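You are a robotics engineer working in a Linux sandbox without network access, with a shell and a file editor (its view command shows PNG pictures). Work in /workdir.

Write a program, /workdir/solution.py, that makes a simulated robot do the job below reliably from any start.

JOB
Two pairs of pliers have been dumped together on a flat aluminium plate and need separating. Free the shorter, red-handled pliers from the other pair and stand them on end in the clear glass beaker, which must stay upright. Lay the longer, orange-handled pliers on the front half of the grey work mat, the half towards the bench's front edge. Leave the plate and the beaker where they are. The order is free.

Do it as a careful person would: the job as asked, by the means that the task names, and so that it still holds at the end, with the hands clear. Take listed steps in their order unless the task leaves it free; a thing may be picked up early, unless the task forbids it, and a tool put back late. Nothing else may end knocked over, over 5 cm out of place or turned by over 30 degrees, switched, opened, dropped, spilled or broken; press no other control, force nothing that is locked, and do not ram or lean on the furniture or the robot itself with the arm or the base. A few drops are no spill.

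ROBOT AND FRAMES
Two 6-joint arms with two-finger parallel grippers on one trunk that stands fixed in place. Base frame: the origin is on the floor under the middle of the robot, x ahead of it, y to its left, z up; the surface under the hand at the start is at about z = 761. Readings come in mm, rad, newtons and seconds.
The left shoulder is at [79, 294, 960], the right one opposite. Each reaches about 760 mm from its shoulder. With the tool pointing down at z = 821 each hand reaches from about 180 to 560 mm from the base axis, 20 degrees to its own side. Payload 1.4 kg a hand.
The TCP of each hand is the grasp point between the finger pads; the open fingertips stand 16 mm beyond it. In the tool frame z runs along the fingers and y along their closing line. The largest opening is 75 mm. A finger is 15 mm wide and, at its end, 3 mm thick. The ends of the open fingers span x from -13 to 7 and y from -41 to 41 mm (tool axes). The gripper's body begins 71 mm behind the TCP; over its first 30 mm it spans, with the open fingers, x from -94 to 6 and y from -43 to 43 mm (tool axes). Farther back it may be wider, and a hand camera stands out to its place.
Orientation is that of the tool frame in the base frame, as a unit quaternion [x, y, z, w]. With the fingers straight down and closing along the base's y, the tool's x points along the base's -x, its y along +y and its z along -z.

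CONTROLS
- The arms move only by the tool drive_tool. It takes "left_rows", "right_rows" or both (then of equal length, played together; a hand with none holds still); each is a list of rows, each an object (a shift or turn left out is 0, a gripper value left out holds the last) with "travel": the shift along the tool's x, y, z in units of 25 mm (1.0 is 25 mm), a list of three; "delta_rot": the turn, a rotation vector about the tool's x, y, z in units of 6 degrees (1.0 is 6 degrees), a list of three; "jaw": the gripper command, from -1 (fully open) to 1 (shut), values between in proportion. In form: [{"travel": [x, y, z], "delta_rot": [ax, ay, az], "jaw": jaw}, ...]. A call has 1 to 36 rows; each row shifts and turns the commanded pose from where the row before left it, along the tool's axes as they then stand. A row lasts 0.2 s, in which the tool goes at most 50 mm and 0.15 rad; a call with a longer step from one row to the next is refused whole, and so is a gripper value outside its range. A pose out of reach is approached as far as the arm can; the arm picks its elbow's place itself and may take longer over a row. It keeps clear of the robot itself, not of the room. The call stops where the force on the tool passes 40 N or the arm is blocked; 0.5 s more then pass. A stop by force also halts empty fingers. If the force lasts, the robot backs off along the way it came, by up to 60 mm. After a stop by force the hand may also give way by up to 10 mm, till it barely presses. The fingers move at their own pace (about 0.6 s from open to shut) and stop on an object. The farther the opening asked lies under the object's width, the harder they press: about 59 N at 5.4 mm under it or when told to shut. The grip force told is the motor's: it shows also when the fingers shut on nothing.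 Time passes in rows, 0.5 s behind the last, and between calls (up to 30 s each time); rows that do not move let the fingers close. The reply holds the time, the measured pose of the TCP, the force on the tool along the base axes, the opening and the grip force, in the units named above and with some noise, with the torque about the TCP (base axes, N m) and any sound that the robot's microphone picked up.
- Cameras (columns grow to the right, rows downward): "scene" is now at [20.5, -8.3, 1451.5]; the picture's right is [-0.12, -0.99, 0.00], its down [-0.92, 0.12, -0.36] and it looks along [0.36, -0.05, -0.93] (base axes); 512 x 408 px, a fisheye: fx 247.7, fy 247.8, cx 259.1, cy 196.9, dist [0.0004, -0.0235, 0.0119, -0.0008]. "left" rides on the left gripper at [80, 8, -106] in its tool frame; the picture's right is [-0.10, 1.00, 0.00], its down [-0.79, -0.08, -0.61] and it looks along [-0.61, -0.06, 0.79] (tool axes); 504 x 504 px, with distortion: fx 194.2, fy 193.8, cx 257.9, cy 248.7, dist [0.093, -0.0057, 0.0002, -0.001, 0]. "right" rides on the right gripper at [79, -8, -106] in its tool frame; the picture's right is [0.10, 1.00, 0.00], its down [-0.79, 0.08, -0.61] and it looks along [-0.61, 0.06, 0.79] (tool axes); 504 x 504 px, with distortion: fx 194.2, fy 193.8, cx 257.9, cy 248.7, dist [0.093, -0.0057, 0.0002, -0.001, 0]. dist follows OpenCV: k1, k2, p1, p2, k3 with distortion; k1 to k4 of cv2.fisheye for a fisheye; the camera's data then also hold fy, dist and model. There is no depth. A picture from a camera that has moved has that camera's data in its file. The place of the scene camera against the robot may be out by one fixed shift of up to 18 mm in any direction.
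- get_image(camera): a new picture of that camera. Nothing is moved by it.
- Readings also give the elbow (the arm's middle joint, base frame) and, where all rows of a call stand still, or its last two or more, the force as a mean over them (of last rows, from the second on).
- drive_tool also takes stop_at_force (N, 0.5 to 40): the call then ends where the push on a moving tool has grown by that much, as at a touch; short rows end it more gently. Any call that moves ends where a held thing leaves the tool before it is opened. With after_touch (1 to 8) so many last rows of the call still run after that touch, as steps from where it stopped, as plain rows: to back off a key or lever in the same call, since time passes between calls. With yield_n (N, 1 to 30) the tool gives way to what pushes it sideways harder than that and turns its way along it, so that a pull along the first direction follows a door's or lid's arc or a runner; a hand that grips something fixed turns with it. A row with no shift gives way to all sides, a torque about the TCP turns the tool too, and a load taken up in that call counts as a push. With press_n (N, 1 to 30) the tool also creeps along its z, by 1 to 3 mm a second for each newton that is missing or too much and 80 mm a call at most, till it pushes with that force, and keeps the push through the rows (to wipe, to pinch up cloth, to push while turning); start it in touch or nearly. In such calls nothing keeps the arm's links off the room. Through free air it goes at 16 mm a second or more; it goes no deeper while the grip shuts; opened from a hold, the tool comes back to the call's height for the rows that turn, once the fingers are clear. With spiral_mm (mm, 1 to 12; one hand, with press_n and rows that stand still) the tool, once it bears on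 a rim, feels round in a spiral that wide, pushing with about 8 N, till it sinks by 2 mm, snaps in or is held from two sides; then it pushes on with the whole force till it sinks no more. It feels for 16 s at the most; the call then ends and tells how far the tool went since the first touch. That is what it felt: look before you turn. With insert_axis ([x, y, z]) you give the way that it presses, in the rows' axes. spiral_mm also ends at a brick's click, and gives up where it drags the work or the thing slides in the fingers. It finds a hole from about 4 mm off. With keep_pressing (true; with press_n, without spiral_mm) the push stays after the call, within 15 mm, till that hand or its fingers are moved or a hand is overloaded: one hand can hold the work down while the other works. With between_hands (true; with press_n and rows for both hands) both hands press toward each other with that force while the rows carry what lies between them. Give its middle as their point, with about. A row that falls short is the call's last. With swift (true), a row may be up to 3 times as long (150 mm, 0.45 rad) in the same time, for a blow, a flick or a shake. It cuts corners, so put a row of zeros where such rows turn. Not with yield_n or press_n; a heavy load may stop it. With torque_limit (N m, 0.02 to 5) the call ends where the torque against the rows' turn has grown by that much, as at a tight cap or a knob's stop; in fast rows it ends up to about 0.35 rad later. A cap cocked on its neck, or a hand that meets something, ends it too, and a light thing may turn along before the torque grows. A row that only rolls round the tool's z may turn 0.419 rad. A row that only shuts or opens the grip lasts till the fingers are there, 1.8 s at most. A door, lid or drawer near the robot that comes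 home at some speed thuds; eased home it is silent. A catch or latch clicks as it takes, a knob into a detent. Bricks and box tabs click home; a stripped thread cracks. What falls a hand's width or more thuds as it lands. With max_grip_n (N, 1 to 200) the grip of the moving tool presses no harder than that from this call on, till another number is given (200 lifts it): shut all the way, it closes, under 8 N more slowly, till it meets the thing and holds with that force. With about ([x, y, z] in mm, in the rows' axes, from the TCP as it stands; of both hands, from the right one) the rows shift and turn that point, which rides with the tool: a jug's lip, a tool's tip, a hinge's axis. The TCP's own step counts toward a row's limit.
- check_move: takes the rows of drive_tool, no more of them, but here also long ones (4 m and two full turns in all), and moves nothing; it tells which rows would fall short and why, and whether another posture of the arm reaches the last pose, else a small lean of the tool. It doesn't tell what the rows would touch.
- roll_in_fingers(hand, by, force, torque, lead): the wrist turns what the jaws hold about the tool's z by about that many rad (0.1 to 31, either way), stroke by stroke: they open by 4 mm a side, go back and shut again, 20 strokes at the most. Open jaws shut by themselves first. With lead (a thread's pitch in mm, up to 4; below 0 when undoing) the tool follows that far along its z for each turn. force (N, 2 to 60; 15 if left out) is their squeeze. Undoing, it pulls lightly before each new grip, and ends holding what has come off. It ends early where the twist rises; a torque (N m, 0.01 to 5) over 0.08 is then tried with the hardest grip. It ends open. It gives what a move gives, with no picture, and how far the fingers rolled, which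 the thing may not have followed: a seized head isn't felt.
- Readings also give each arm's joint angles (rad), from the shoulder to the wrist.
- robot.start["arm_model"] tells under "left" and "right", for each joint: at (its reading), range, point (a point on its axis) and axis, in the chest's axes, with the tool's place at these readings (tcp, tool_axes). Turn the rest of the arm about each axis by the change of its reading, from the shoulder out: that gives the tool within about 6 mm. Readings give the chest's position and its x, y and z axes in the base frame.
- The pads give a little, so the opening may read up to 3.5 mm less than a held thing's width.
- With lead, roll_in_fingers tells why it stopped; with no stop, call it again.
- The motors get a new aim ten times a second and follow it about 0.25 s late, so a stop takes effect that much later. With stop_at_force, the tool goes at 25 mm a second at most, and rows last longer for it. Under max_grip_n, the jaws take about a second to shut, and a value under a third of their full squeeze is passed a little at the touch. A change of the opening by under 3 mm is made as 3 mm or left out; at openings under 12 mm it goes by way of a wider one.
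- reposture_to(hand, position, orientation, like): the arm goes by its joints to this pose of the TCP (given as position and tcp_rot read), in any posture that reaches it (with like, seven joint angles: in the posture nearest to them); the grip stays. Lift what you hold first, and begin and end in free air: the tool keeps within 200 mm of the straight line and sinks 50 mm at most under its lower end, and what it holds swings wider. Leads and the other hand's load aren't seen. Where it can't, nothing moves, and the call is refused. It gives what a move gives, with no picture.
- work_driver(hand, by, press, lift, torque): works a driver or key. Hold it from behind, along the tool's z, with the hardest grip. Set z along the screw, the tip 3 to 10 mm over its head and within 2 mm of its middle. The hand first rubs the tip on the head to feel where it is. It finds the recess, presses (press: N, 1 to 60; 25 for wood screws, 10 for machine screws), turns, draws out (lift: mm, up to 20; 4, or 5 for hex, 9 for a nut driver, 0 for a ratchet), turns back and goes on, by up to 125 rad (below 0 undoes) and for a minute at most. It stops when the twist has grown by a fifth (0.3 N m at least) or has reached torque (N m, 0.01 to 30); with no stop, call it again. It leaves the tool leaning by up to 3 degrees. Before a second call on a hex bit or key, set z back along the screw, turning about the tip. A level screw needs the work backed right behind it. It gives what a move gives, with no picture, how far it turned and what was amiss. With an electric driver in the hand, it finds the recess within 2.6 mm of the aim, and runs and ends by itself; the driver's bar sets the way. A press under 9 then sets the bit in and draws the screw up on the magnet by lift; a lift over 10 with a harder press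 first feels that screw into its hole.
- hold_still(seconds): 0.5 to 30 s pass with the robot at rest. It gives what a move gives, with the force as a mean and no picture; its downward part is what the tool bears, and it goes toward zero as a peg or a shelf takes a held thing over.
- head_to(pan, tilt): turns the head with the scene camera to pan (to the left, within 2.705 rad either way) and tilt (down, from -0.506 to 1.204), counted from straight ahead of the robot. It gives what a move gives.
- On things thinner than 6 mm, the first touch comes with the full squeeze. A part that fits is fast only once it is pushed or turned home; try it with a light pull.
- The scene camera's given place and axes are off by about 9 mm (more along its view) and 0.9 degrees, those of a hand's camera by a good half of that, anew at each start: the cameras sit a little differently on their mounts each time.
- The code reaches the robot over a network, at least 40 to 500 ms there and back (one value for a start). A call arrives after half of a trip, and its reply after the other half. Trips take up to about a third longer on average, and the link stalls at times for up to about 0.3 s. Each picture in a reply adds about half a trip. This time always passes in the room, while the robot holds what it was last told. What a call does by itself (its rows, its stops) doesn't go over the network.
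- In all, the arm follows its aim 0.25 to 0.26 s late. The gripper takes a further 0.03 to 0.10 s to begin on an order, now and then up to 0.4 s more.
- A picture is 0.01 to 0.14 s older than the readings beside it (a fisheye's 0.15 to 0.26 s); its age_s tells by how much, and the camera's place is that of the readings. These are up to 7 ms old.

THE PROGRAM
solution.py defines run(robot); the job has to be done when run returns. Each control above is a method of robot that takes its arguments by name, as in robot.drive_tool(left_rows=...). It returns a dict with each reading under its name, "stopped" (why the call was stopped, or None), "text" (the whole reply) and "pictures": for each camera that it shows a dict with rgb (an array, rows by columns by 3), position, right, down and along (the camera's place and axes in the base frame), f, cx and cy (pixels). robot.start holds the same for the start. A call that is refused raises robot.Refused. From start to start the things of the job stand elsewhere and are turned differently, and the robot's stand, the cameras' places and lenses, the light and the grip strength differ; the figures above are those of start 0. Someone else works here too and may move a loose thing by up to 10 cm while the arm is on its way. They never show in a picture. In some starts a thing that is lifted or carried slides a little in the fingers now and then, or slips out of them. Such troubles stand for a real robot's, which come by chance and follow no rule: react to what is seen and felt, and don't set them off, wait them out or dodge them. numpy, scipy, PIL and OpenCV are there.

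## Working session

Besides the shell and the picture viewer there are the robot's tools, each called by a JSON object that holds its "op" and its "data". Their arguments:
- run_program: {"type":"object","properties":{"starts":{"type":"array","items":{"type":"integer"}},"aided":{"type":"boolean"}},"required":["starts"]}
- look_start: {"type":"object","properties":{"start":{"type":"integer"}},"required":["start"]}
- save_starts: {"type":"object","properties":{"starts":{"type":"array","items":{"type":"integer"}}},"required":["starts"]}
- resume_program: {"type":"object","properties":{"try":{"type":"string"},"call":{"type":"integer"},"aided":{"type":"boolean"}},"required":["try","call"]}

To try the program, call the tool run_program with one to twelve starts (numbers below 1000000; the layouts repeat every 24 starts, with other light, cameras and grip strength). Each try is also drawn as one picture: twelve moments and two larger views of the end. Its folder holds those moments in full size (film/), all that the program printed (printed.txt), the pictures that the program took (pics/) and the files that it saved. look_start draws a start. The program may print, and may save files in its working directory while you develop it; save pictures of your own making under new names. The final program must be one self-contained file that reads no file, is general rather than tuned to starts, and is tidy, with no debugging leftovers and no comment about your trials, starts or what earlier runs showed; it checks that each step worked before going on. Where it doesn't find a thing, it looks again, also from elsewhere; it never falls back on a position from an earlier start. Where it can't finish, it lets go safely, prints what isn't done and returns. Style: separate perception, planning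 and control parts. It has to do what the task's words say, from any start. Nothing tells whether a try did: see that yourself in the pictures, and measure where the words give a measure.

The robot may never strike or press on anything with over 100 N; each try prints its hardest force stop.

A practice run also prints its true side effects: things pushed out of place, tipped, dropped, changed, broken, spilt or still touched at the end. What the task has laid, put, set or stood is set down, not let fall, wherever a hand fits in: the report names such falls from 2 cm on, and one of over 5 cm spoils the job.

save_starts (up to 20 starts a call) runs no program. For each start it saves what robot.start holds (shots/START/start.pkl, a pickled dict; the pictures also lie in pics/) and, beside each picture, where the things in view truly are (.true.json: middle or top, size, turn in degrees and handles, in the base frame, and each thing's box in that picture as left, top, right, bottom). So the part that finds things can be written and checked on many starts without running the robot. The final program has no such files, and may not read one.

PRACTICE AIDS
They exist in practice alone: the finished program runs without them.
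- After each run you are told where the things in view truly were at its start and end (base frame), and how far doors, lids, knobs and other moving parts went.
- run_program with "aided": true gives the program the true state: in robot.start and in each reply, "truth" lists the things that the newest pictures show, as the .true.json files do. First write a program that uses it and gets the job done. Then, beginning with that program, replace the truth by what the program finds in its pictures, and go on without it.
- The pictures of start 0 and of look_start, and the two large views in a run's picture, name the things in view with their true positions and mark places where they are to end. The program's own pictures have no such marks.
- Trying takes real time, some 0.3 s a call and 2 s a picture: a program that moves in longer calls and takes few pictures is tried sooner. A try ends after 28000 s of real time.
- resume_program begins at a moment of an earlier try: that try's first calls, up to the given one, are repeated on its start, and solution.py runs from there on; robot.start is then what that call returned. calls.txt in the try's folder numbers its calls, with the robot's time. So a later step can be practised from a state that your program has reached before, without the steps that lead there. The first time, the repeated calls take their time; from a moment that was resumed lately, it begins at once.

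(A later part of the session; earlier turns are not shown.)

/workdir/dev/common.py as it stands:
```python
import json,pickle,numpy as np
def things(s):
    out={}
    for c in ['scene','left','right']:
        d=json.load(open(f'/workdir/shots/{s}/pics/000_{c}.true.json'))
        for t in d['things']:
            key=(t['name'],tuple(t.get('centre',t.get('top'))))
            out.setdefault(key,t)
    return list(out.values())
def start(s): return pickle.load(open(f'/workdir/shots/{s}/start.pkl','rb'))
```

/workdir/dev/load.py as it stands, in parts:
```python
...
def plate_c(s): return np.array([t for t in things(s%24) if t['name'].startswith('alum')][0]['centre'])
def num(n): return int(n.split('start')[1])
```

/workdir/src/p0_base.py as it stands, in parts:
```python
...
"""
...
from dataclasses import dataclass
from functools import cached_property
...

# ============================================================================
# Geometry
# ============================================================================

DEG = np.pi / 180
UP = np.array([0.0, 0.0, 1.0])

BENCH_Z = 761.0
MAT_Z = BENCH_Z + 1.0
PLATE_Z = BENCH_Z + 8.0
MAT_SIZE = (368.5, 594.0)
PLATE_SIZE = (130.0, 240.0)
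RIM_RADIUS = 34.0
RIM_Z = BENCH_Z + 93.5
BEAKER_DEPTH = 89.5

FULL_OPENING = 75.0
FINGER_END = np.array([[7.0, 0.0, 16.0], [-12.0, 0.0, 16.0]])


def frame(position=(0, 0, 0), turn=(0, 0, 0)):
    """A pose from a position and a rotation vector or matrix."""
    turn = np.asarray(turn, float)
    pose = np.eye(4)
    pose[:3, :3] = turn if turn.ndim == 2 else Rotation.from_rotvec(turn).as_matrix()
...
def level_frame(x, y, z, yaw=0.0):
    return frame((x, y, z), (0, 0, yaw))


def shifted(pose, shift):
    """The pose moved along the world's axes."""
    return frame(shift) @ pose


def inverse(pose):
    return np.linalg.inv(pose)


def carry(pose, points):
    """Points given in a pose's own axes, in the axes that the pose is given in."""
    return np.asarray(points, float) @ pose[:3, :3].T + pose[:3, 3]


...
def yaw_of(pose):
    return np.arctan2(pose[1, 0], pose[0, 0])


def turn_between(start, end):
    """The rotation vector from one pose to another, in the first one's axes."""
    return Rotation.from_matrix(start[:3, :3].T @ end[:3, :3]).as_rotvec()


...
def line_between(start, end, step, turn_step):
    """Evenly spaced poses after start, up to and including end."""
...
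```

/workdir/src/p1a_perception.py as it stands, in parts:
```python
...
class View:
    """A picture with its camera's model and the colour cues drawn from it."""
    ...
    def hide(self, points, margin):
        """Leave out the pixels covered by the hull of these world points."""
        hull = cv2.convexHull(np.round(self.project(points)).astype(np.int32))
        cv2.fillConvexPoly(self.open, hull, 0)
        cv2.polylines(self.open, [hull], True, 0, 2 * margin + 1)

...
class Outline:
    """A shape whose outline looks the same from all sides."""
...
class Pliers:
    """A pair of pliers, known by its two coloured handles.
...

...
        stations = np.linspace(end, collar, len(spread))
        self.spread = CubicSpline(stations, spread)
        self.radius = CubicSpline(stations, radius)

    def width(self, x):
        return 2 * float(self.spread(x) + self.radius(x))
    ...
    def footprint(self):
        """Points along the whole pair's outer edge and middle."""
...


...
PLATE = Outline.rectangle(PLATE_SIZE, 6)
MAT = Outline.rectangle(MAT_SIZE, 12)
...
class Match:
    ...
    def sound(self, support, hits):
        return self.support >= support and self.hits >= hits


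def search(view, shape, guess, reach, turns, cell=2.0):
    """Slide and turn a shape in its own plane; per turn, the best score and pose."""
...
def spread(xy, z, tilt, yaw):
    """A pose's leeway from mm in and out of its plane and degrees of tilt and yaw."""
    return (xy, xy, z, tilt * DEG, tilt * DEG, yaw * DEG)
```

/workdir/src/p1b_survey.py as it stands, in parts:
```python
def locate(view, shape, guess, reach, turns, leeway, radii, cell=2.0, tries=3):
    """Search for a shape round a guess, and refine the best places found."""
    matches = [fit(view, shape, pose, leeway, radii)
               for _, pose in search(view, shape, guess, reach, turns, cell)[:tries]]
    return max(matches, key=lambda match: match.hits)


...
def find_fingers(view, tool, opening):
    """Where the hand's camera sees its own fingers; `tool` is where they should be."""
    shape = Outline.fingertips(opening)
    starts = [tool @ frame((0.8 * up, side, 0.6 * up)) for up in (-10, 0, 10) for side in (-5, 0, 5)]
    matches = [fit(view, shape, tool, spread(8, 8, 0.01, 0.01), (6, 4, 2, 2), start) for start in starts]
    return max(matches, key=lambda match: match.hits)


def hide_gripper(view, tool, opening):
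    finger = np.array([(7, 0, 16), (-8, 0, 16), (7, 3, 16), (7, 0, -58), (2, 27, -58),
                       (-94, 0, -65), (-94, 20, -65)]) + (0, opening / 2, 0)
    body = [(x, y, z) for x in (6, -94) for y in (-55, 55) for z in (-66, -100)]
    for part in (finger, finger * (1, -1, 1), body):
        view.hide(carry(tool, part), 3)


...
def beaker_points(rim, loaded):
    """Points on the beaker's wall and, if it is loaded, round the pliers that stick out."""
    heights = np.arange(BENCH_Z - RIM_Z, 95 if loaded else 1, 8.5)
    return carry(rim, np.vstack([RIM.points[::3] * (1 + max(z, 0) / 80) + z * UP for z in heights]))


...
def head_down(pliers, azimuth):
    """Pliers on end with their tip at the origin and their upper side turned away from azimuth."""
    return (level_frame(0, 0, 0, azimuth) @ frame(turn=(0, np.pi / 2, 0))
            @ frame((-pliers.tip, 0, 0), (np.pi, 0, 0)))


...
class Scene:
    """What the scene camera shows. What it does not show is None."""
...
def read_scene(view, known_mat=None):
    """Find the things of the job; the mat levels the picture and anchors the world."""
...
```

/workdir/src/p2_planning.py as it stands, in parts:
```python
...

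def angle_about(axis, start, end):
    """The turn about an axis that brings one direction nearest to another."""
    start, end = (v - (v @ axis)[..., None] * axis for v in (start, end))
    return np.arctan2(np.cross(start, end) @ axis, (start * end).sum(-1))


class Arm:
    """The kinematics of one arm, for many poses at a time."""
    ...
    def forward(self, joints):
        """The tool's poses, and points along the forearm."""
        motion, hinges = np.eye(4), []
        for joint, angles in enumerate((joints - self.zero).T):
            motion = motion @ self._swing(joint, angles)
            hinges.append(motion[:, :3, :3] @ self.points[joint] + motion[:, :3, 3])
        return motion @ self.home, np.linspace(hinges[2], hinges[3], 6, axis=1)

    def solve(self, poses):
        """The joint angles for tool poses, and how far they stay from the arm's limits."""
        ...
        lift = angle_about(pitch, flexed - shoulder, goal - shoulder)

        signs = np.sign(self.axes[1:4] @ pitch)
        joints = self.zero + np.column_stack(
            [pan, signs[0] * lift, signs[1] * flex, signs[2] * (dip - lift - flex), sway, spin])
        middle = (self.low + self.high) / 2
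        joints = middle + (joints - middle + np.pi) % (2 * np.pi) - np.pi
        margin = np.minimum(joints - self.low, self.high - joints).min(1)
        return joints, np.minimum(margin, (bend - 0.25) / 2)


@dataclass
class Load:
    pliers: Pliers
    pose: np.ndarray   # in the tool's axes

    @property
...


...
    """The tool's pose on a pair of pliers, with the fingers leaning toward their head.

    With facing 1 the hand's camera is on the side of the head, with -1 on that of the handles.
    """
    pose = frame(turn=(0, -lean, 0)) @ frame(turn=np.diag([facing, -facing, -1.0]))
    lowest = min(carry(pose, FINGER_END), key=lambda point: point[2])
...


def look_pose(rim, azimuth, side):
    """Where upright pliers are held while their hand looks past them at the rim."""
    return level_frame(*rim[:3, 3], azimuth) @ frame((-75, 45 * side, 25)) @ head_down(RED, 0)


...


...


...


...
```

```bash
cd /workdir
python - <<'E'
s=open('/workdir/src/p1a_perception.py').read()
i=s.index('    def __init__(self, cue, collar'); j=s.index('    def width(self')
s=s[:i]+'''    def __init__(self, cue, collar, end, spread, radius, head):
        self.cue, self.collar, self.end, self.head = cue, collar, end, head
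        self.tip = head[-1][0]
        stations = np.linspace(end, collar, len(spread))
        self.spread = CubicSpline(stations, spread)
        self.radius = CubicSpline(stations, radius)

'''+s[j:]
i=s.index('        grips = np.linspace(self.end'); j=s.index('PLATE = Outline')
s=s[:i]+'''        handles = [(x, self.width(x) / 2) for x in np.linspace(self.end, self.collar, 8)]
        return np.array([(x, side * half, 0) for x, half in handles + self.head for side in (-1, 0, 1)])


RED = Pliers("red", collar=51.2, end=-50.6, spread=(20.3, 20.8, 20.3, 17.7, 13.2),
             radius=(6.1, 6.4, 6.4, 6.8, 8.5), head=[(75, 14), (100, 12), (122, 7)])
ORANGE = Pliers("orange", collar=87.6, end=-80.3, spread=(21.7, 22.5, 22.1, 19.0, 13.7),
                radius=(6.2, 6.4, 6.2, 7.0, 9.0), head=[(112, 22), (137, 26), (162, 24)])
'''+s[j:]
open('/workdir/src/p1a_perception.py','w').write(s)

s=open('/workdir/src/p2_planning.py').read()
a=s.index('def angle_about'); b=s.index('@dataclass\nclass Load')
head='''# ============================================================================
# Planning
# ============================================================================

GRIP_DEPTH = 5.5     # of the fingertips under the handles' middle plane
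HOVER = 100.0        # height over a thing from which the hand first looks at it
SKIM = 20.0          # height at which the fingers clear a pair that lies flat

# Where along a pair it may be gripped, with the best rating that such a grip can earn,
# and by how many degrees the fingers may lean toward its head.
GRIP_PLACES = {RED: ((4, 2.0),), ORANGE: ((62, 2.0), (78, 0.9), (35, 0.8), (5, 0.55))}
GRIP_LEANS = {RED: (30, 25, 20, 15, 5), ORANGE: (12, 0, 24, -12, 33, -24, -33)}

# Balls (x, y, z, radius) in the tool's axes that cover one finger and the gripper's body.
FINGER_BALLS = np.array([(0, 1, 12, 6), (-5, 6, -15, 10), (-5, 16, -50, 12),
                         (-40, 8, -25, 10), (-45, 14, -55, 12), (-85, 8, -62, 12)], float)
BODY_BALLS = np.array([(x, y, -85, 20) for x in (-12, -44, -76) for y in (-26, 26)]
                      + [(-44, 0, -120, 38), (-44, 0, -165, 40), (80, 0, -106, 28), (35, 0, -120, 22)])
FOREARM_RADIUS = 42.0

TRUNK = np.array([(130, y, z) for y in range(-400, 401, 20) for z in range(760, 981, 20)], float)


'''
tail='''@dataclass
class Load:
    pliers: Pliers
    pose: np.ndarray   # in the tool's axes

    @property
    def width(self):
        return self.pliers.width(np.clip(inverse(self.pose)[0, 3], self.pliers.end, self.pliers.collar))


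def grip_on(place, lean, facing):
    """The tool's pose on a pair of pliers, with the fingers leaning toward their head.

    With facing 1 the hand's camera is on the side of the head, with -1 on that of the handles.
    """
    pose = frame(turn=(0, -lean, 0)) @ frame(turn=np.diag([facing, -facing, -1.0]))
    lowest = min(carry(pose, FINGER_END), key=lambda point: point[2])
    return shifted(pose, np.array([place, 0, -GRIP_DEPTH]) - lowest)


def look_pose(rim, azimuth, side):
    """Where upright pliers are held while their hand looks past them at the rim."""
    return level_frame(*rim[:3, 3], azimuth) @ frame((-75, 45 * side, 25)) @ head_down(RED, 0)


def staged(poses):
    """Where the hand waits before it comes in low, from the robot's side, to lay a thing down."""
    return shifted(poses, (-45, 0, 55))


def hand_balls(load):
    finger = FINGER_BALLS + (0, (FULL_OPENING if load is None else load.width + 10) / 2, 0, 0)
    return np.vstack([finger, finger * (1, -1, 1, 1), BODY_BALLS])


def load_balls(load):
    points = carry(load.pose, load.pliers.footprint)
    return np.column_stack([points, np.full(len(points), 6)])


def soft_cap(rating):
    return np.minimum(rating, 0.9 + 0.1 * rating)


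class Planner:
    """Chooses grips, resting places and routes in one surveyed scene.

    Choices are rated by their tightest margin: 1 is comfortable, 0 is no margin at all.
    """

    def __init__(self, scene):
        self.scene = scene
        beaker = [] if scene.rim is None else [beaker_points(scene.rim, scene.red_stands)]
        self.without_beaker = cKDTree(np.vstack([scene.clutter, TRUNK]))
        self.everything = cKDTree(np.vstack([scene.clutter, TRUNK] + beaker))

    def room(self, hand, joints, balls, obstacles, floor=-np.inf):
        """The least free space round the forearm and the tool's balls, per set of joint angles."""
        poses, forearm = hand.arm.forward(joints)
        centres = balls[:, :3] @ np.swapaxes(poses[:, :3, :3], 1, 2) + poses[:, None, :3, 3]
        centres = np.concatenate([centres, forearm], axis=1) + hand.offset
        radii = np.r_[balls[:, 3], np.full(forearm.shape[1], FOREARM_RADIUS)]
        distance = np.minimum(obstacles.query(centres, distance_upper_bound=85)[0], 85)
        return (np.minimum(distance, centres[..., 2] - floor) - radii).min(1)

    def rate(self, hand, stages, balls, obstacles, rating, bar=0.0):
        """Lower the ratings of choices by how well the hand takes up their poses in all stages."""
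        rating = np.array(rating, float)
        for with_room in (False, True):
            for poses in stages:
                alive = np.flatnonzero(rating > bar)
                if not len(alive):
                    return rating
                joints, margin = hand.arm.solve(shifted(poses[alive], -hand.offset))
                if with_room:
                    share = (self.room(hand, joints, balls, obstacles) - 2) / 23
                else:
                    share = margin / 0.2
                rating[alive] = np.minimum(rating[alive], soft_cap(share))
        return rating

    def route(self, hand, goal):
        """Poses, as the arm reads them, that lead to a goal clear of all things; or None."""
        arm = hand.arm
        ends = arm.solve(np.array([hand.reading, shifted(goal, -hand.offset)]))[0]
        ends = np.clip(ends, arm.low, arm.high)
        balls = hand_balls(hand.load)
        if hand.load is not None:
            balls = np.vstack([balls, load_balls(hand.load)])
        share = np.linspace(0, 1, 31)

        def room(joints):
            return self.room(hand, joints, balls, self.everything, floor=PLATE_Z + 15)

        first, last = np.minimum(room(ends) - 3, 30)
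        needed = np.interp(share, [0, 0.4, 0.6, 1], [first, 30, 30, last])
        scatter = np.random.default_rng(0).normal(size=(400, 6)) * np.linspace(0, 0.6, 400)[:, None]
        best, best_slack = None, -12
        for via in np.clip(ends.mean(0) + scatter, arm.low + 0.1, arm.high - 0.1):
            joints = np.clip(CubicSpline([0, 0.5, 1], [ends[0], via, ends[1]])(share), arm.low, arm.high)
            slack = (room(joints) - needed).min()
            if slack > best_slack:
                best, best_slack = joints, slack
            if slack >= 0:
                break
        return None if best is None else arm.forward(best)[0]

    def stand(self, hand, load, bar=0.0):
        """Rating, and azimuth with looking side, for standing the load in the beaker."""
        rim, tool = self.scene.rim, inverse(load.pose)
        options = [(azimuth, side) for azimuth in np.arange(-180, 180, 7.5) * DEG for side in (1, -1)]
        looks = np.array([look_pose(rim, *option) for option in options]) @ tool
        entries = np.array([frame(rim[:3, 3]) @ head_down(RED, azimuth) for azimuth, _ in options]) @ tool
        bottoms = shifted(entries, -BEAKER_DEPTH * UP)
        stages = [bottoms, looks, shifted(entries, 25 * UP), bottoms @ frame((0, 0, -60))]
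        rating = self.rate(hand, stages, hand_balls(None), self.without_beaker,
                           np.full(len(options), 2.0), bar)
        return rating.max(), options[rating.argmax()]

    def spots(self, pliers, area, size):
        """Poses of the pliers lying inside a rectangle, rated by their distance from edges and things."""
        cell, border = 4.0, 8.0
        half = np.array(size) / 2 + border
        x, y = np.meshgrid(*(np.arange(-h, h + 1, cell) for h in half), indexing="ij")
        ground = carry(area, np.stack([x, y, 0 * x], -1))
        ground[..., 2] = BENCH_Z + 2
        from_things = np.minimum(self.everything.query(ground, distance_upper_bound=60)[0], 60)
        from_edges = np.minimum(half[0] - np.abs(x), half[1] - np.abs(y)) - border
        free = soft_cap(np.minimum((from_things - 3) / 13, (from_edges + 3) / 16))
        places = np.column_stack([x[free > 0], y[free > 0]])
        poses, ratings = [], []
        for yaw in np.arange(0, 360, 4) * DEG:
            fitting, rating = places, np.full(len(places), 2.0)
            for point in carry(level_frame(0, 0, 0, yaw), pliers.footprint[::-1])[:, :2]:
                cells = (fitting + point + half).T / cell
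                rating = np.minimum(rating, ndimage.map_coordinates(free, cells, order=1))
                fitting, rating = fitting[rating > 0.05], rating[rating > 0.05]
            for index in np.argsort(-rating)[:150]:
                poses.append(area @ level_frame(*fitting[index], Pliers.HALF_THICKNESS + 1, yaw))
                ratings.append(rating[index])
        return np.reshape(poses, (-1, 4, 4)), np.array(ratings)

    @cached_property
    def mat_spots(self):
        """Resting places for the orange pliers on the mat's front half."""
        front_half = self.scene.mat @ frame((-MAT_SIZE[0] / 4, 0, 0))
        return self.spots(ORANGE, front_half, (MAT_SIZE[0] / 2, MAT_SIZE[1] - 50))

    def lay(self, hand, load, spots, bar=0.0):
        """Rating and pose of the best of these resting places."""
        poses, rating = spots
        if not len(poses):
            return 0.0, None
        tools = poses @ inverse(load.pose)
        stages = [tools, shifted(tools, SKIM * UP), staged(tools)]
        rating = self.rate(hand, stages, hand_balls(load), self.everything, rating, bar)
        return rating.max(), poses[rating.argmax()]

    def pick(self, hands, pliers, sequel):
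        """Rating, hand and grip for taking up a pair; sequel(hand, load, bar) rates what follows."""
        best = (0.0, None, None)
        for (place, ceiling), hand, facing, lean in itertools.product(
                GRIP_PLACES[pliers], hands, (1, -1), GRIP_LEANS[pliers]):
            grip = grip_on(place, lean * DEG, facing)
            tool = (self.scene.lying[pliers] @ grip)[None]
            bar = best[0] + 0.03
            rating = self.rate(hand, [tool, shifted(tool, HOVER * UP)], hand_balls(None),
                               self.everything, [ceiling], bar)[0]
            if rating > bar:
                rating = min(rating, sequel(hand, Load(pliers, inverse(grip)), bar))
            if rating > bar:
                best = (rating, hand, grip)
        return best


'''
mid=s[a:b].replace("np.minimum(margin, (bend - 0.35) / 2)","np.minimum(margin, (bend - 0.25) / 2)")
open('/workdir/src/p2_planning.py','w').write(head+mid+tail)
s=open('/workdir/src/p0_base.py').read()
s=s.replace("from dataclasses","import itertools\nfrom dataclasses")
open('/workdir/src/p0_base.py','w').write(s)
E
cat > dev/t7.py <<'E'
from load import *
import time,types
S=pickle.load(open('scenes.pkl','rb'))
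for n,(d,vp,am,cp,ca) in S.items():
    d=dict(d); d['lying']={dict(red=RED,orange=ORANGE)[k]:p for k,p in d['lying'].items()}; sc=Scene(**d); P=Planner(sc); t1=time.time()
    st={'arm_model':am,'chest position':cp,'chest axes':ca}; off=sc.plate[:3,3]-plate_c(num(n)); off[2]=0
    hands=[types.SimpleNamespace(arm=Arm(st,s),offset=off,side=s,load=None) for s in('left','right')]
    def desc(g): return (round(g[0,3]),int(np.sign(g[0,0])),round(np.degrees(np.arcsin(g[0,2]))))
    a,h,g=P.pick(hands,RED,lambda h,l,b:P.stand(h,l,b)[0]); s=P.stand(h,Load(RED,inverse(g))); t2=time.time()
    b,h2,g2=P.pick(hands,ORANGE,lambda h,l,b:P.lay(h,l,P.mat_spots,b)[0]); L=P.lay(h2,Load(ORANGE,inverse(g2)),P.mat_spots)[1]
    print(n[4:],plate_c(num(n))[:2],'red %.2f'%a,h.side,desc(g),'stand %.2f'%s[0],round(s[1][0]/DEG),s[1][1],'| org %.2f'%b,h2.side,desc(g2),carry(inverse(sc.plate),carry(L,(41,0,0)))[:2]+[320,80],round(yaw_of(L)/DEG),np.diff([t1,t2,time.time()]))
E
cd dev; python t7.py
```

```text
start0 [320.  80.] red 1.04 left (6, 1, 30) stand 1.08 -98 1 | org 0.80 left (66, -1, 12) [471.6  79.1] -89 [0.1 1.3]
start1 [420.  30.] red 0.79 left (6, 1, 30) stand 1.08 -105 1 | org 0.42 left (32, -1, 33) [463.3 306.3] -88 [0.1 1. ]
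start11 [420. 130.] red 1.08 left (6, 1, 30) stand 1.08 -90 -1 | org 0.55 left (75, -1, 33) [464.7  83.5] -92 [0.1 0.8]
start15 [370.  30.] red 0.68 left (6, 1, 30) stand 1.03 -60 1 | org 0.68 right (65, 1, -33) [517.7  84.2] -120 [0.1 1.4]
start16 [420.  30.] red 0.85 left (6, 1, 30) stand 1.08 -75 1 | org 0.38 left (59, -1, 33) [461.6 331.4] -88 [0.2 2.1]
start17 [370. 130.] red 1.07 left (6, 1, 30) stand 1.07 -60 1 | org 0.72 left (39, -1, 12) [467.3  84.8] 88 [0.1 1.9]
start19 [320. 130.] red 1.08 left (6, 1, 30) stand 1.08 -120 -1 | org 0.76 left (63, 1, 33) [465.1 104.6] 92 [0.1 3.6]
start2 [320. 130.] red 1.08 left (6, 1, 30) stand 1.08 -75 1 | org 0.89 left (59, -1, 33) [515.7  76.5] 64 [0.2 3.2]
start20 [370.  30.] red 1.00 left (2, -1, 30) stand 1.00 -128 -1 | org 0.58 left (78, -1, 24) [468.4  90.3] -88 [0.3 1.9]
start4 [370.  30.] red 0.54 left (6, 1, 30) stand 1.02 -60 1 | org 0.68 right (65, 1, -33) [518.1  84.4] -119 [0.2 1.6]
start7 [320.  30.] red 0.68 left (2, -1, 30) stand 0.68 -128 -1 | org 0.58 left (66, -1, 12) [473.9  87.3] -84 [0.3 2. ]
start9 [370. 130.] red 1.08 left (6, 1, 30) stand 1.08 -120 -1 | org 0.76 left (66, -1, 12) [464.4  74.1] -91 [0.2 2.2]
```

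```bash
cd /workdir; cat > src/p1c_hand.py <<'E'
def find_held(view, tool, load):
    """Where a pair sits in the fingers; it may have slid along them or sagged."""
    pliers = load.pliers
    leeway = (15, 2, 6, 4 * DEG, 15 * DEG, 6 * DEG)
    matches = []
    for sag in np.array([0, -12, 12, -25, 25]) * DEG:
        guess = tool @ frame(turn=(0, sag, 0)) @ load.pose
        matches.append(locate(view, pliers, guess, (40, 4), [0], leeway, (8, 5, 3, 2, 2), tries=1))
        if matches[-1].support > 0.85:
            break
    return max(matches, key=lambda match: match.hits)


def hide_pliers(view, pliers, pose):
    for x_from, x_to in ((pliers.end, pliers.collar), (pliers.collar, pliers.tip)):
        part = pliers.footprint[(pliers.footprint[:, 0] >= x_from) & (pliers.footprint[:, 0] <= x_to)]
        view.hide(carry(pose, np.vstack([part + 7 * UP, part - 7 * UP])), 3)


def find_rim(view, rim, reach):
    """The beaker's rim in a hand's picture, near where it is expected."""
    leeway = spread(reach, 10, 3, 0.01)
    matches = []
    for rise in (0, -9, 9, -18, 18):
        start = search(view, RIM, shifted(rim, rise * UP), reach, [0], 1.5)[0][1]
        matches.append(fit(view, RIM, rim, leeway, (7, 4, 3, 2, 2), start))
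    return max(matches, key=lambda match: match.hits)


E
cat > src/p3_control.py <<'E'
# ============================================================================
# Control
# ============================================================================

class Setback(Exception):
    """A step did not work out; the job goes on from a new look at the bench."""


class Hand:
    """One arm with its gripper and camera.

    `reading` is the tool's pose as the motors tell it, `aim` the pose that the
    arm was last told, and `pose` where the fingers are in the world.
    """

    def __init__(self, robot, side):
        self.robot, self.side = robot, side
        self.arm = Arm(robot.start, side)
        self.note(robot.start)
        self.aim = self.reading
        self.mount = inverse(self.reading) @ View(robot.start["pictures"][side]).pose
        self.offset, self.twist = np.zeros(3), np.eye(4)
        self.finger_shifts = []
        self.load = None

    def note(self, reply):
        turn = Rotation.from_quat(reply[f"{self.side}_tcp_rot"]).as_matrix()
        self.reading = frame(reply[f"{self.side}_position"], turn)
        self.opening = reply[f"{self.side}_gripper_width"]

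    @property
    def pose(self):
        return shifted(self.reading, self.offset) @ self.twist

    def correct(self, view, seen, known):
        """Tie the hand and its picture to the world by a thing whose place is known."""
        correction = known @ inverse(seen)
        pose = correction @ self.pose
        view.pose = correction @ view.pose
        self.offset = pose[:3, 3] - self.reading[:3, 3]
        self.twist = frame(turn=turn_between(self.reading, pose))

    def look(self):
        """A picture in the world's axes, with the gripper left out."""
        view = View(self.robot.get_image(camera=self.side)["pictures"][self.side])
        self.reading = view.pose @ inverse(self.mount)
        if self.load is None and self.opening > FULL_OPENING - 2 and len(self.finger_shifts) < 5:
            match = find_fingers(view, self.reading, self.opening)
            if match.hits >= 34:
                self.finger_shifts.append(carry(inverse(self.reading), match.pose[:3, 3]))
        shift = np.median(self.finger_shifts, axis=0) if self.finger_shifts else np.zeros(3)
        view.pose = self.pose @ frame(-shift) @ self.mount
        hide_gripper(view, self.pose, self.opening)
        return view

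    def drive(self, rows, **options):
        reply = self.robot.drive_tool(**{f"{self.side}_rows": rows}, **options)
        self.note(reply)
        if reply["stopped"] or gap(self.aim, self.reading)[0] > 35:
            self.aim = self.reading
        return reply["stopped"]

    def follow(self, aims, **options):
        """Take the tool through poses as the arm reads them, one a row."""
        for first in range(0, len(aims), 36):
            rows = []
            for aim in aims[first:first + 36]:
                rows.append({"travel": (carry(inverse(self.aim), aim[:3, 3]) / 25).tolist(),
                             "delta_rot": (turn_between(self.aim, aim) / (6 * DEG)).tolist()})
                self.aim = aim
            stopped = self.drive(rows, **options)
            self.check_load()
            if stopped:
                raise Setback(f"the {self.side} arm was stopped: {stopped}")

    def check_load(self):
        if self.load is not None and self.opening < self.load.width / 2:
            name, self.load = self.load.pliers.cue, None
            raise Setback(f"the {name} pliers have slipped out of the fingers")

    def sweep(self, path):
        """Go along a dense path, starting and ending gently."""
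        lengths = [max(distance / 30, angle / 0.1) for distance, angle in map(gap, path, path[1:])]
        along = np.r_[0, np.cumsum(lengths)]
        shares = np.linspace(0, 1, int(along[-1] * 1.3) + 3)[1:]
        shares = (shares + shares ** 2 * (3 - 2 * shares)) / 2
        aims, last = [], self.aim
        for index in np.minimum(np.searchsorted(along, shares * along[-1]), len(path) - 1):
            aims += list(line_between(last, path[index], 45, 0.14))
            last = path[index]
        self.follow(aims)
        self.twist = np.eye(4)

    def move(self, goal, tolerance=1.5, step=12.0):
        """Go straight to a pose in the world and make up for the soft joints; tells what is left."""
        wanted = shifted(goal @ inverse(self.twist), -self.offset)
        allowance = gap(self.reading, wanted)[0] + 18
        for _ in range(5):
            distance, angle = gap(self.reading, wanted)
            if max(distance, angle / (0.7 * DEG)) < tolerance or distance > allowance:
                break
            allowance -= distance
            turn = wanted[:3, :3] @ self.reading[:3, :3].T @ self.aim[:3, :3]
            aim = frame(self.aim[:3, 3] + wanted[:3, 3] - self.reading[:3, 3], turn)
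            self.follow(line_between(self.aim, aim, step, 0.06))
        return gap(self.reading, wanted)[0]

    def touch_down(self, reach):
        """Sink in small steps till the load is borne from below; tells if it is."""
        self.follow(line_between(self.aim, shifted(self.aim, -6 * UP), 3, 1))
        start = self.reading[2, 3]
        lag = start - self.aim[2, 3]
        while start - self.reading[2, 3] < reach:
            self.follow([shifted(self.aim, -3 * UP)])
            if self.reading[2, 3] - self.aim[2, 3] > lag + 7:
                return True
        return False

    def open(self, opening=FULL_OPENING):
        self.load = None
        if abs(self.opening - opening) > 2:
            self.drive([{"jaw": max(-1.0, 1 - 2 * opening / FULL_OPENING)}, {}])

    def shut(self):
        self.drive([{"jaw": 1.0}, {}, {}])


class Job:
    """The job's steps; each checks its outcome and raises a Setback if that is amiss."""

    HEAD_POSES = ((0.0, 1.05), (-0.3, 1.15), (0.3, 0.95))

    def __init__(self, robot):
        self.robot = robot
        self.hands = [Hand(robot, "left"), Hand(robot, "right")]
        self.scene = self.planner = None

    # -- Looking ---------------------------------------------------------------

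    def survey(self):
        """Take the arms out of the way and look at the bench, from elsewhere if need be."""
        for hand in self.hands:
            self.park(hand)
        held = [hand.load.pliers for hand in self.hands if hand.load]
        for pan, tilt in self.HEAD_POSES:
            self.robot.head_to(pan=pan, tilt=tilt)
            view = View(self.robot.get_image(camera="scene")["pictures"]["scene"])
            scene = read_scene(view, self.scene and self.scene.mat)
            if scene is None:
                continue
            self.scene, self.planner = scene, Planner(scene)
            found = [*scene.lying, *held] + [RED] * scene.red_stands
            if scene.rim is not None and RED in found and ORANGE in found:
                return
        if self.scene is None:
            raise Setback("the mat is not to be seen")

    def look(self, hand):
        """A picture of the hand's camera, tied to the world by the plate or the mat."""
        view = hand.look()
        if hand.load is not None:
            match = find_held(view, hand.pose, hand.load)
            if not match.sound(0.5, 25):
                raise Setback("the pliers are not seen between the fingers")
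            hand.load = Load(hand.load.pliers, inverse(hand.pose) @ match.pose)
            hide_pliers(view, hand.load.pliers, match.pose)
        return view

    def tie_to_plate(self, hand, view):
        if self.scene.plate is not None:
            match = locate(view, PLATE, self.scene.plate, 50, np.arange(-8, 9, 4) * DEG,
                           spread(20, 15, 4, 4), (14, 8, 4, 2, 2))
            if match.sound(0.7, 40):
                hand.correct(view, match.pose, self.scene.plate)
                return True
        return False

    def tie_to_mat(self, hand, view):
        pivot = level_frame(*hand.pose[:2, 3], MAT_Z)
        local = inverse(pivot) @ self.scene.mat
        edge = Outline("grey", carry(local, MAT.points), MAT.normals @ local[:3, :3].T)
        match = max((fit(view, edge, pivot, spread(6, 5, 3, 3), (first, 10, 5, 3, 2))
                     for first in (10, 18, 28)), key=lambda match: match.hits)
        if match.sound(0.5, 15):
            hand.correct(view, match.pose, pivot)
            return True
        return False

    def sight(self, hand, pliers, expected, reach):
        """The pose of a lying pair as the hand's camera sees it."""
        view = self.look(hand)
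        self.tie_to_plate(hand, view) or self.tie_to_mat(hand, view)
        match = locate(view, pliers, expected, reach, np.arange(-12, 13, 4) * DEG,
                       spread(8, 6, 5, 5), (8, 5, 3, 2, 2))
        if not match.sound(0.7, 35):
            raise Setback(f"the {pliers.cue} pliers are not where they were")
        return match.pose

    def sight_rim(self, hand, reach):
        view = self.look(hand)
        match = find_rim(view, self.scene.rim, reach)
        if match.sound(0.6, 22):
            hand.correct(view, match.pose, self.scene.rim)
            return True
        return False

    # -- Moving ----------------------------------------------------------------

    def travel(self, hand, goal):
        path = self.planner.route(hand, goal)
        if path is None:
            raise Setback(f"the {hand.side} arm has no free way")
        hand.sweep(path)

    def park(self, hand):
        goal = shifted(park_pose(hand.side), hand.offset)
        if gap(hand.pose, goal)[0] < 40:
            return
        if self.planner is None:
            hand.sweep(line_between(hand.reading, goal, 5, 0.02))
        else:
            self.travel(hand, goal)

    # -- Steps -----------------------------------------------------------------

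    def pick(self, pliers, sequel):
        _, hand, grip = self.planner.pick(self.hands, pliers, sequel)
        if hand is None:
            raise Setback(f"no hand can take the {pliers.cue} pliers to their place")
        pose = self.scene.lying[pliers]
        hand.open()
        self.travel(hand, shifted(pose @ grip, HOVER * UP))
        pose = self.sight(hand, pliers, pose, 40)
        for other in self.hands:
            if not other.finger_shifts:
                other.offset = hand.offset
        for height in (40, 16, 0):
            hand.move(shifted(pose @ grip, height * UP), 2.5 if height else 1.5)
            pose = self.sight(hand, pliers, pose, 15)
        if hand.move(pose @ grip) > 5:
            raise Setback("the fingers do not get round the handles")
        load = Load(pliers, inverse(hand.pose) @ pose)
        hand.shut()
        if abs(hand.opening - load.width) > 8:
            hand.open()
            raise Setback(f"the fingers did not shut on the {pliers.cue} handles")
        hand.load = Load(pliers, shifted(load.pose, (0, -load.pose[1, 3], 0)))
        hand.follow(line_between(hand.aim, shifted(hand.aim, 30 * UP), 6, 1))
        hand.follow(line_between(hand.aim, shifted(hand.aim, (HOVER - 30) * UP), 15, 1))
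        self.tie_to_plate(hand, self.look(hand))
        return hand

    def stand(self, hand):
        """Stand the red pliers head down in the beaker."""
        rating, (azimuth, side) = self.planner.stand(hand, hand.load)
        if rating <= 0:
            raise Setback("the beaker is out of reach with this grip")
        rim = self.scene.rim
        self.travel(hand, look_pose(rim, azimuth, side) @ inverse(hand.load.pose))
        if not self.sight_rim(hand, 35):
            raise Setback("the beaker is not where it was")
        upright = frame(rim[:3, 3]) @ head_down(RED, azimuth)
        for height in (22, -15, -45, -70):
            hand.move(shifted(upright, height * UP) @ inverse(hand.load.pose), 2.5)
            self.sight_rim(hand, 12)
        hand.move(shifted(upright, -74 * UP) @ inverse(hand.load.pose), 2.5)
        if not hand.touch_down(25):
            raise Setback("the pliers do not reach the beaker's bottom")
        self.sight_rim(hand, 12)
        hand.open()
        self.look(hand)
        hand.move(hand.pose @ frame((0, 0, -60)), 8)
        self.look(hand)
        hand.move(shifted(hand.pose, 50 * UP), 8)
        self.scene.red_stands = True
        self.planner = Planner(self.scene)

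    def lay(self, hand, spots):
        """Lay the held pliers flat on the best of these resting places."""
        rating, spot = self.planner.lay(hand, hand.load, spots)
        if rating <= 0:
            raise Setback("no free place is in reach with this grip")
        self.travel(hand, staged(spot @ inverse(hand.load.pose)))
        self.tie_to_mat(hand, self.look(hand))
        hand.move(staged(spot @ inverse(hand.load.pose)), 4)
        self.tie_to_mat(hand, self.look(hand))
        hand.move(shifted(spot, SKIM * UP) @ inverse(hand.load.pose), 2.5)
        self.tie_to_mat(hand, self.look(hand))
        hand.move(shifted(spot, 14 * UP) @ inverse(hand.load.pose), 2)
        if not hand.touch_down(22):
            raise Setback("the pliers do not reach the surface")
        self.tie_to_mat(hand, self.look(hand))
        tool = hand.pose
        hand.open(hand.opening + 12)
        hand.move(shifted(tool, SKIM * UP), 4)
        hand.move(staged(tool), 8)
        self.look(hand)


def run(robot):
    job = Job(robot)
    job.survey()
    job.stand(job.pick(RED, lambda hand, load, bar: job.planner.stand(hand, load, bar)[0]))
    job.survey()
    planner = job.planner
    job.lay(job.pick(ORANGE, lambda hand, load, bar: planner.lay(hand, load, planner.mat_spots, bar)[0]), planner.mat_spots)
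    job.survey()
E
python - <<'E'
s=open('/workdir/src/p2_planning.py').read()
s=s.replace('''def staged(poses):''','''def park_pose(side):
    """Where a hand is out of the scene camera's way."""
    sign = 1 if side == "left" else -1
    return level_frame(255, sign * 410, 1035, sign * 225 * DEG) @ frame(turn=(np.pi, 0, 0))


def staged(poses):''')
s=s.replace("        return None if best is None else arm.forward(best)[0]","        return None if best is None else arm.forward(CubicSpline(share, best)(np.linspace(0, 1, 200)))[0]")
open('/workdir/src/p2_planning.py','w').write(s)
E
cat > dev/dbg.py <<'E'


# ---- development trace (not part of the final file) ----
import pickle as _pk, traceback as _tb
np.set_printoptions(precision=1, suppress=True, linewidth=220)
_LOG=[]; _T=[0.0]; _VIEW=[None]
def _ypr(T): return Rotation.from_matrix(T[:3,:3]).as_euler('ZYX',degrees=True)
def _say(*a): print('%5.1f'%_T[0],*a)
def _rec(kind,view,shape,m): _LOG.append(dict(kind=kind,pic=view._pic,n=view._n,pose=view.pose.copy(),open=view.open>0.5,shape=getattr(shape,'cue',shape),m=(m.pose,m.hits,m.visible)))
_vi=View.__init__; _N=[0]
def _vinit(s,p): _vi(s,p); s._pic=p; _N[0]+=1; s._n=_N[0]
View.__init__=_vinit
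def _wrap(name,fn):
    o=globals()[name]
    def w(*a,**k):
        r=o(*a,**k); fn(r,*a,**k); return r
    globals()[name]=w
def _wrapm(cls,name,after=None,before=None):
    o=getattr(cls,name)
    def w(*a,**k):
        b=before(*a,**k) if before else None
        r=o(*a,**k)
        if after: after(r,b,*a,**k)
        return r
    setattr(cls,name,w)
def _held(m,view,tool,load):
    d=inverse(load.pose)@inverse(tool)@m.pose; _rec('held',view,load.pliers,m); _LOG[-1].update(tool=tool,load=load.pose)
    _say('  #%d held'%view._n,m.hits,m.visible,'change',d[:3,3],_ypr(d),'grip at',(inverse(m.pose)@tool)[:3,3])
_wrap('find_held',_held)
def _rim(m,view,rim,reach):
    _rec('rim',view,RIM,m); _LOG[-1].update(rim=rim,reach=reach); _say('  #%d rim'%view._n,m.hits,m.visible,m.pose[:3,3]-rim[:3,3],_ypr(inverse(rim)@m.pose))
_wrap('find_rim',_rim)
def _scene(sc,view,*a,**k):
    _LOG.append(dict(kind='scene',pic=view._pic,n=view._n,pose=view.pose.copy(),scene=sc and dict(mat=sc.mat,plate=sc.plate,rim=sc.rim,stands=sc.red_stands,lying={k.cue:v for k,v in sc.lying.items()})))
    if sc is None: return _say('scene None')
    _say('#%d scene plate'%view._n,None if sc.plate is None else sc.plate[:2,3],'rim',None if sc.rim is None else sc.rim[:2,3],'stands',sc.red_stands,{k.cue:np.r_[v[:3,3],_ypr(v)[0]].round().tolist() for k,v in sc.lying.items()})
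_wrap('read_scene',_scene)
def _look(v,b,h): _VIEW[0]=v; _LOG.append(dict(kind='look',pic=v._pic,n=v._n,pose=v.pose.copy(),tool=h.pose,reading=h.reading,opening=h.opening,side=h.side,shifts=list(h.finger_shifts)))
_wrapm(Hand,'look',_look)
_wrapm(Hand,'correct',lambda r,b,h,v,seen,known:(_LOG.append(dict(kind='tie',pic=v._pic,n=v._n,pose=v.pose.copy(),known=known)),_say('  #%d tie'%v._n,'d',h.pose[:3,3]-b[:3,3],'offset',h.offset,'twist',np.degrees(turn_between(np.eye(4),h.twist)))),lambda h,*a:h.pose)
_wrapm(Hand,'move',lambda r,b,h,g,*a,**k:_say('  move to',g[:3,3],'left',h.pose[:3,3]-g[:3,3],'%.1fdeg'%np.degrees(gap(h.pose,g)[1]),'lag',h.reading[:3,3]-h.aim[:3,3]))
_wrapm(Hand,'touch_down',lambda r,b,h,*a:_say('  touch',r,'lowest z',carry(h.pose@h.load.pose,h.load.pliers.footprint)[:,2].min().round(1),'ypr',_ypr(h.pose@h.load.pose)))
_wrapm(Hand,'shut',lambda r,b,h:_say('  shut',h.opening,'fingers',np.array(h.finger_shifts).tolist().__len__(),np.median(h.finger_shifts,0)))
def _sight(p,b,j,h,pl,*a):
    v=_VIEW[0]; _LOG.append(dict(kind='sight',pic=v._pic,n=v._n,pose=v.pose.copy(),shape=pl.cue,m=(p,0,0))); _say('  #%d sight'%v._n,p[:3,3],_ypr(p),'tool in it',(inverse(p)@h.pose)[:3,3])
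_wrapm(Job,'sight',_sight)
_wrapm(Planner,'pick',lambda r,b,p,hs,pl,*a:_say('PICK',pl.cue,'%.2f'%r[0],r[1] and (r[1].side,round(r[2][0,3]),int(np.sign(r[2][0,0])),round(np.degrees(np.arcsin(r[2][0,2]))))))
_wrapm(Job,'stand',before=lambda j,h,*a:_say('STAND',[np.round(x,2).tolist() for x in j.planner.stand(h,h.load)]))
def _lay(j,h,spots,*a):
    r,s=j.planner.lay(h,h.load,spots); _say('LAY %.2f'%r,s is not None and (carry(s,(41,0,0)),_ypr(s)[0].round()))
_wrapm(Job,'lay',before=_lay)
_si=Setback.__init__
def _sinit(s,*a): _si(s,*a); _say('SETBACK',*a)
Setback.__init__=_sinit
class _Spy:
    def __init__(s,r): s._r=r
    def __getattr__(s,n):
        a=getattr(s._r,n)
        if n in('start','Refused'): return a
        def f(**k):
            r=a(**k); _T[0]=r.get('time',_T[0])
            if r.get('stopped') or 'short' in r.get('text','') or 'sound' in r.get('text','').lower() or 'heard' in r.get('text','').lower(): _say('  !!',n,r.get('stopped'),'|',[l for l in r['text'].split('\n') if ':' not in l[:22] or 'sound' in l.lower()][:4])
            if 'truth' in r and n=='get_image': _LOG.append(dict(kind='truth',n=_N[0]+1,truth=r['truth']))
            return r
        return f
_run=run
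def run(robot):
    try: _run(_Spy(robot))
    except Exception: print(_tb.format_exc())
    finally: _pk.dump(dict(start=robot.start,log=_LOG),open('trace.pkl','wb'))
E
cat > src/build.sh <<'E'
#!/bin/bash
# build.sh [dev]: joins the parts into solution.py; "dev" appends the development trace
cd /workdir
cat src/p*.py > solution.py
[ "$1" = dev ] && cat dev/dbg.py >> solution.py
python -m py_compile solution.py && wc -l solution.py
E
chmod +x src/build.sh; src/build.sh dev
```

```text
1237 solution.py
```

{"op": "run_program", "data": {"starts": [0]}}

```text
start 0: the program ran to its end; ended at 108 s after 64 calls; force stops 0; side effects: none; picture: runs/008_start0/film.png
truly, at the start (base frame, mm): pliers middle [320.0, 85.0, 789.0], turned -91.0 degrees; water pump pliers middle [320.0, 79.0, 777.0], turned -90.0 degrees; grey work mat top [530.0, 215.0, 762.0], turned -90.0 degrees; big fan flashlight button middle [490.0, 238.0, 910.0], slid to -0.0 (shut 0.0, open 1.0); big fan flashlight middle [523.0, 228.0, 882.0], turned 73.0 degrees; aluminium cooling plate middle [320.0, 80.0, 765.0], turned -90.0 degrees; lab beaker middle [350.0, -191.0, 808.0], turned -6.0 degrees; big fan flashlight tail cap middle [524.0, 228.0, 772.0], turned 73.0 degrees; nail brush middle [460.0, -135.0, 778.0], turned -85.0 degrees; cotton swab middle [495.0, -45.0, 764.0], turned -10.0 degrees; battery pack middle [520.0, 475.0, 816.0], turned 60.0 degrees; led board middle [550.0, -35.0, 764.0], turned -90.0 degrees; solder spool middle [491.0, -246.0, 782.0], turned -60.0 degrees; solder spool middle [673.0, 109.0, 783.0], turned -113.0 degrees; cotton swab middle [546.0, -122.0, 763.0], turned -3.0 degrees; cotton swab middle [542.0, -144.0, 763.0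], turned 4.0 degrees
truly, at the end (base frame, mm): pliers middle [365.0, -191.0, 849.0], turned -152.0 degrees; beaker top [352.0, -191.0, 765.0], turned -6.0 degrees; water pump pliers middle [348.0, 77.0, 777.0], turned -89.0 degrees; aluminium cooling plate middle [321.0, 80.0, 765.0], turned -90.0 degrees; cotton swab middle [495.0, -45.0, 764.0], turned -10.0 degrees; nail brush middle [460.0, -135.0, 778.0], turned -85.0 degrees; lab beaker middle [350.0, -191.0, 808.0], turned -6.0 degrees; led board middle [550.0, -35.0, 764.0], turned -90.0 degrees; big fan flashlight middle [523.0, 228.0, 882.0], turned 73.0 degrees; fine tweezers arm middle [584.0, -54.0, 765.0], turned to -0.0 degrees (shut 0.0, open 2.0); fine tweezers middle [593.0, -49.0, 763.0], turned 28.0 degrees; cotton swab middle [546.0, -122.0, 763.0], turned -3.0 degrees; cotton swab middle [542.0, -144.0, 763.0], turned 4.0 degrees; solder spool middle [491.0, -246.0, 782.0], turned -60.0 degrees; solder spool middle [673.0, 109.0, 783.0], turned -113.0 degrees; soldering iron cord middle [493.0, -450.0, 767.0]
truly, parts that move: big fan flashlight button slides from 0 (shut) to 1 (open) mm: -0 at the start, -0 to -0 on the way, -0 at the end; solder station heat dial turns from -120 (shut) to 120 (open) degrees: -120 at the start, -120 to -120 on the way, -120 at the end; charger go key slides from 0 (shut) to 2 (open) mm: -0 at the start, -0 to -0 on the way, -0 at the end; fine tweezers arm turns from 0 (shut) to 2 (open) degrees: -0 at the start, -0 to -0 on the way, -0 at the end; charger lid turns from 0 (shut) to 105 (open) degrees: -0 at the start, -0 to -0 on the way, -0 at the end
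 58.8   #11 rim 51 55 [1.4 2.9 1.3] [-0.   1.9 -2.7]
 58.8   #11 tie d [-4.7 -7.5 -1. ] offset [  1.7  24.5 -27.6] twist [ 1.6  5.9 -3.1]
 63.6   move to [ 341.9 -166.6  925. ] left [0.3 0.  2.1] 0.1deg lag [ -1.9   7.5 -13. ]
 63.6   #12 held 57 64 change [-0.  -0.  -1.3] [ 0.1 -2.2 -0.7] grip at [ 7.1  0.6 14.9]
 63.6   #12 rim 37 43 [ 1.7  1.8 -1.5] [0.  0.3 0.1]
 63.6   #12 tie d [-2.1 -1.7  1.5] offset [ -0.4  22.8 -26.1] twist [ 1.5  5.8 -2.8]
 66.4   move to [ 342.2 -165.6  899.4] left [ 0.1 -0.4 -0.3] 0.1deg lag [-0.4  4.  -7.6]
 66.4   #13 held 55 64 change [-0.1  0.   1.2] [ 0.   1.3 -0.1] grip at [ 6.9  0.6 13.9]
 66.4   #13 rim 24 36 [ -0.7  -3.8 -14.7] [-0.1  1.2 -4.9]
 66.4   #13 tie d [-0.6 -1.4 16. ] offset [ -1.   21.4 -10.1] twist [ 1.1 10.8 -2.2]
 68.0   move to [ 342.1 -166.6  895.6] left [ 0.3  0.5 -1.1] 0.2deg lag [-1.5  3.8 -8.3]
 72.0   touch True lowest z 776.4 ypr [ -84.6   88.3 -166.4]
 72.0   #14 held 49 64 change [ 1.1 -0.  -1.2] [ 0.1  0.9 -0.6] grip at [ 5.6  0.4 15.2]
 72.0   #14 rim 18 30 [-2.8 -3.6  0.1] [-0.   1.1 -3.7]
 77.5   move to [ 349.  -118.8  924.1] left [0.1 0.6 1.7] 0.1deg lag [ 2.2 -1.6 -2.7]
 80.8   move to [ 347.7 -118.9  976.4] left [ 0.5 -0.   2.3] 0.5deg lag [ 1.   1.7 -9.3]
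 91.6 #17 scene plate [313.6  89.6] rim [ 341.2 -180.7] stands True {'orange': [314.0, 130.0, 777.0, -91.0]}
 91.6 PICK orange 0.67 ('left', 62, -1, 24)
103.7   #18 tie d [-0.5  7.9  2.5] offset [-1.4 29.3 -7.6] twist [3.9 3.6 0.1]
103.7   #18 sight [314.7 136.2 793.2] [-91.5   3.5   1.8] tool in it [ 54.5   1.  106.2]
107.1   move to [312.7  73.8 841.3] left [ 0.5  0.3 -0.7] 0.3deg lag [ 1.8 -0.6  4.3]
107.1   #19 tie d [0.3 1.5 0.6] offset [-1.1 30.8 -7.1] twist [3.9 3.4 0.2]
107.1 SETBACK the orange pliers are not where they were
Traceback (most recent call last):
  File "solution.py", line 1235, in run
    try: _run(_Spy(robot))
         ~~~~^^^^^^^^^^^^^
  File "solution.py", line 1166, in run
    job.lay(job.pick(ORANGE, lambda hand, load, bar: planner.lay(hand, load, planner.mat_spots, bar)[0]), planner.mat_spots)
            ~~~~~~~~^^^^^^^^^^^^^^^^^^^^^^^^^^^^^^^^^^^^^^^^^^^^^^^^^^^^^^^^^^^^^^^^^^^^^^^^^^^^^^^^^^^^
  File "solution.py", line 1099, in pick
    pose = self.sight(hand, pliers, pose, 15)
  File "solution.py", line 1189, in w
    r=o(*a,**k)
  File "solution.py", line 1056, in sight
    raise Setback(f"the {pliers.cue} pliers are not where they were")
<run_path>.Setback: the orange pliers are not where they were
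```

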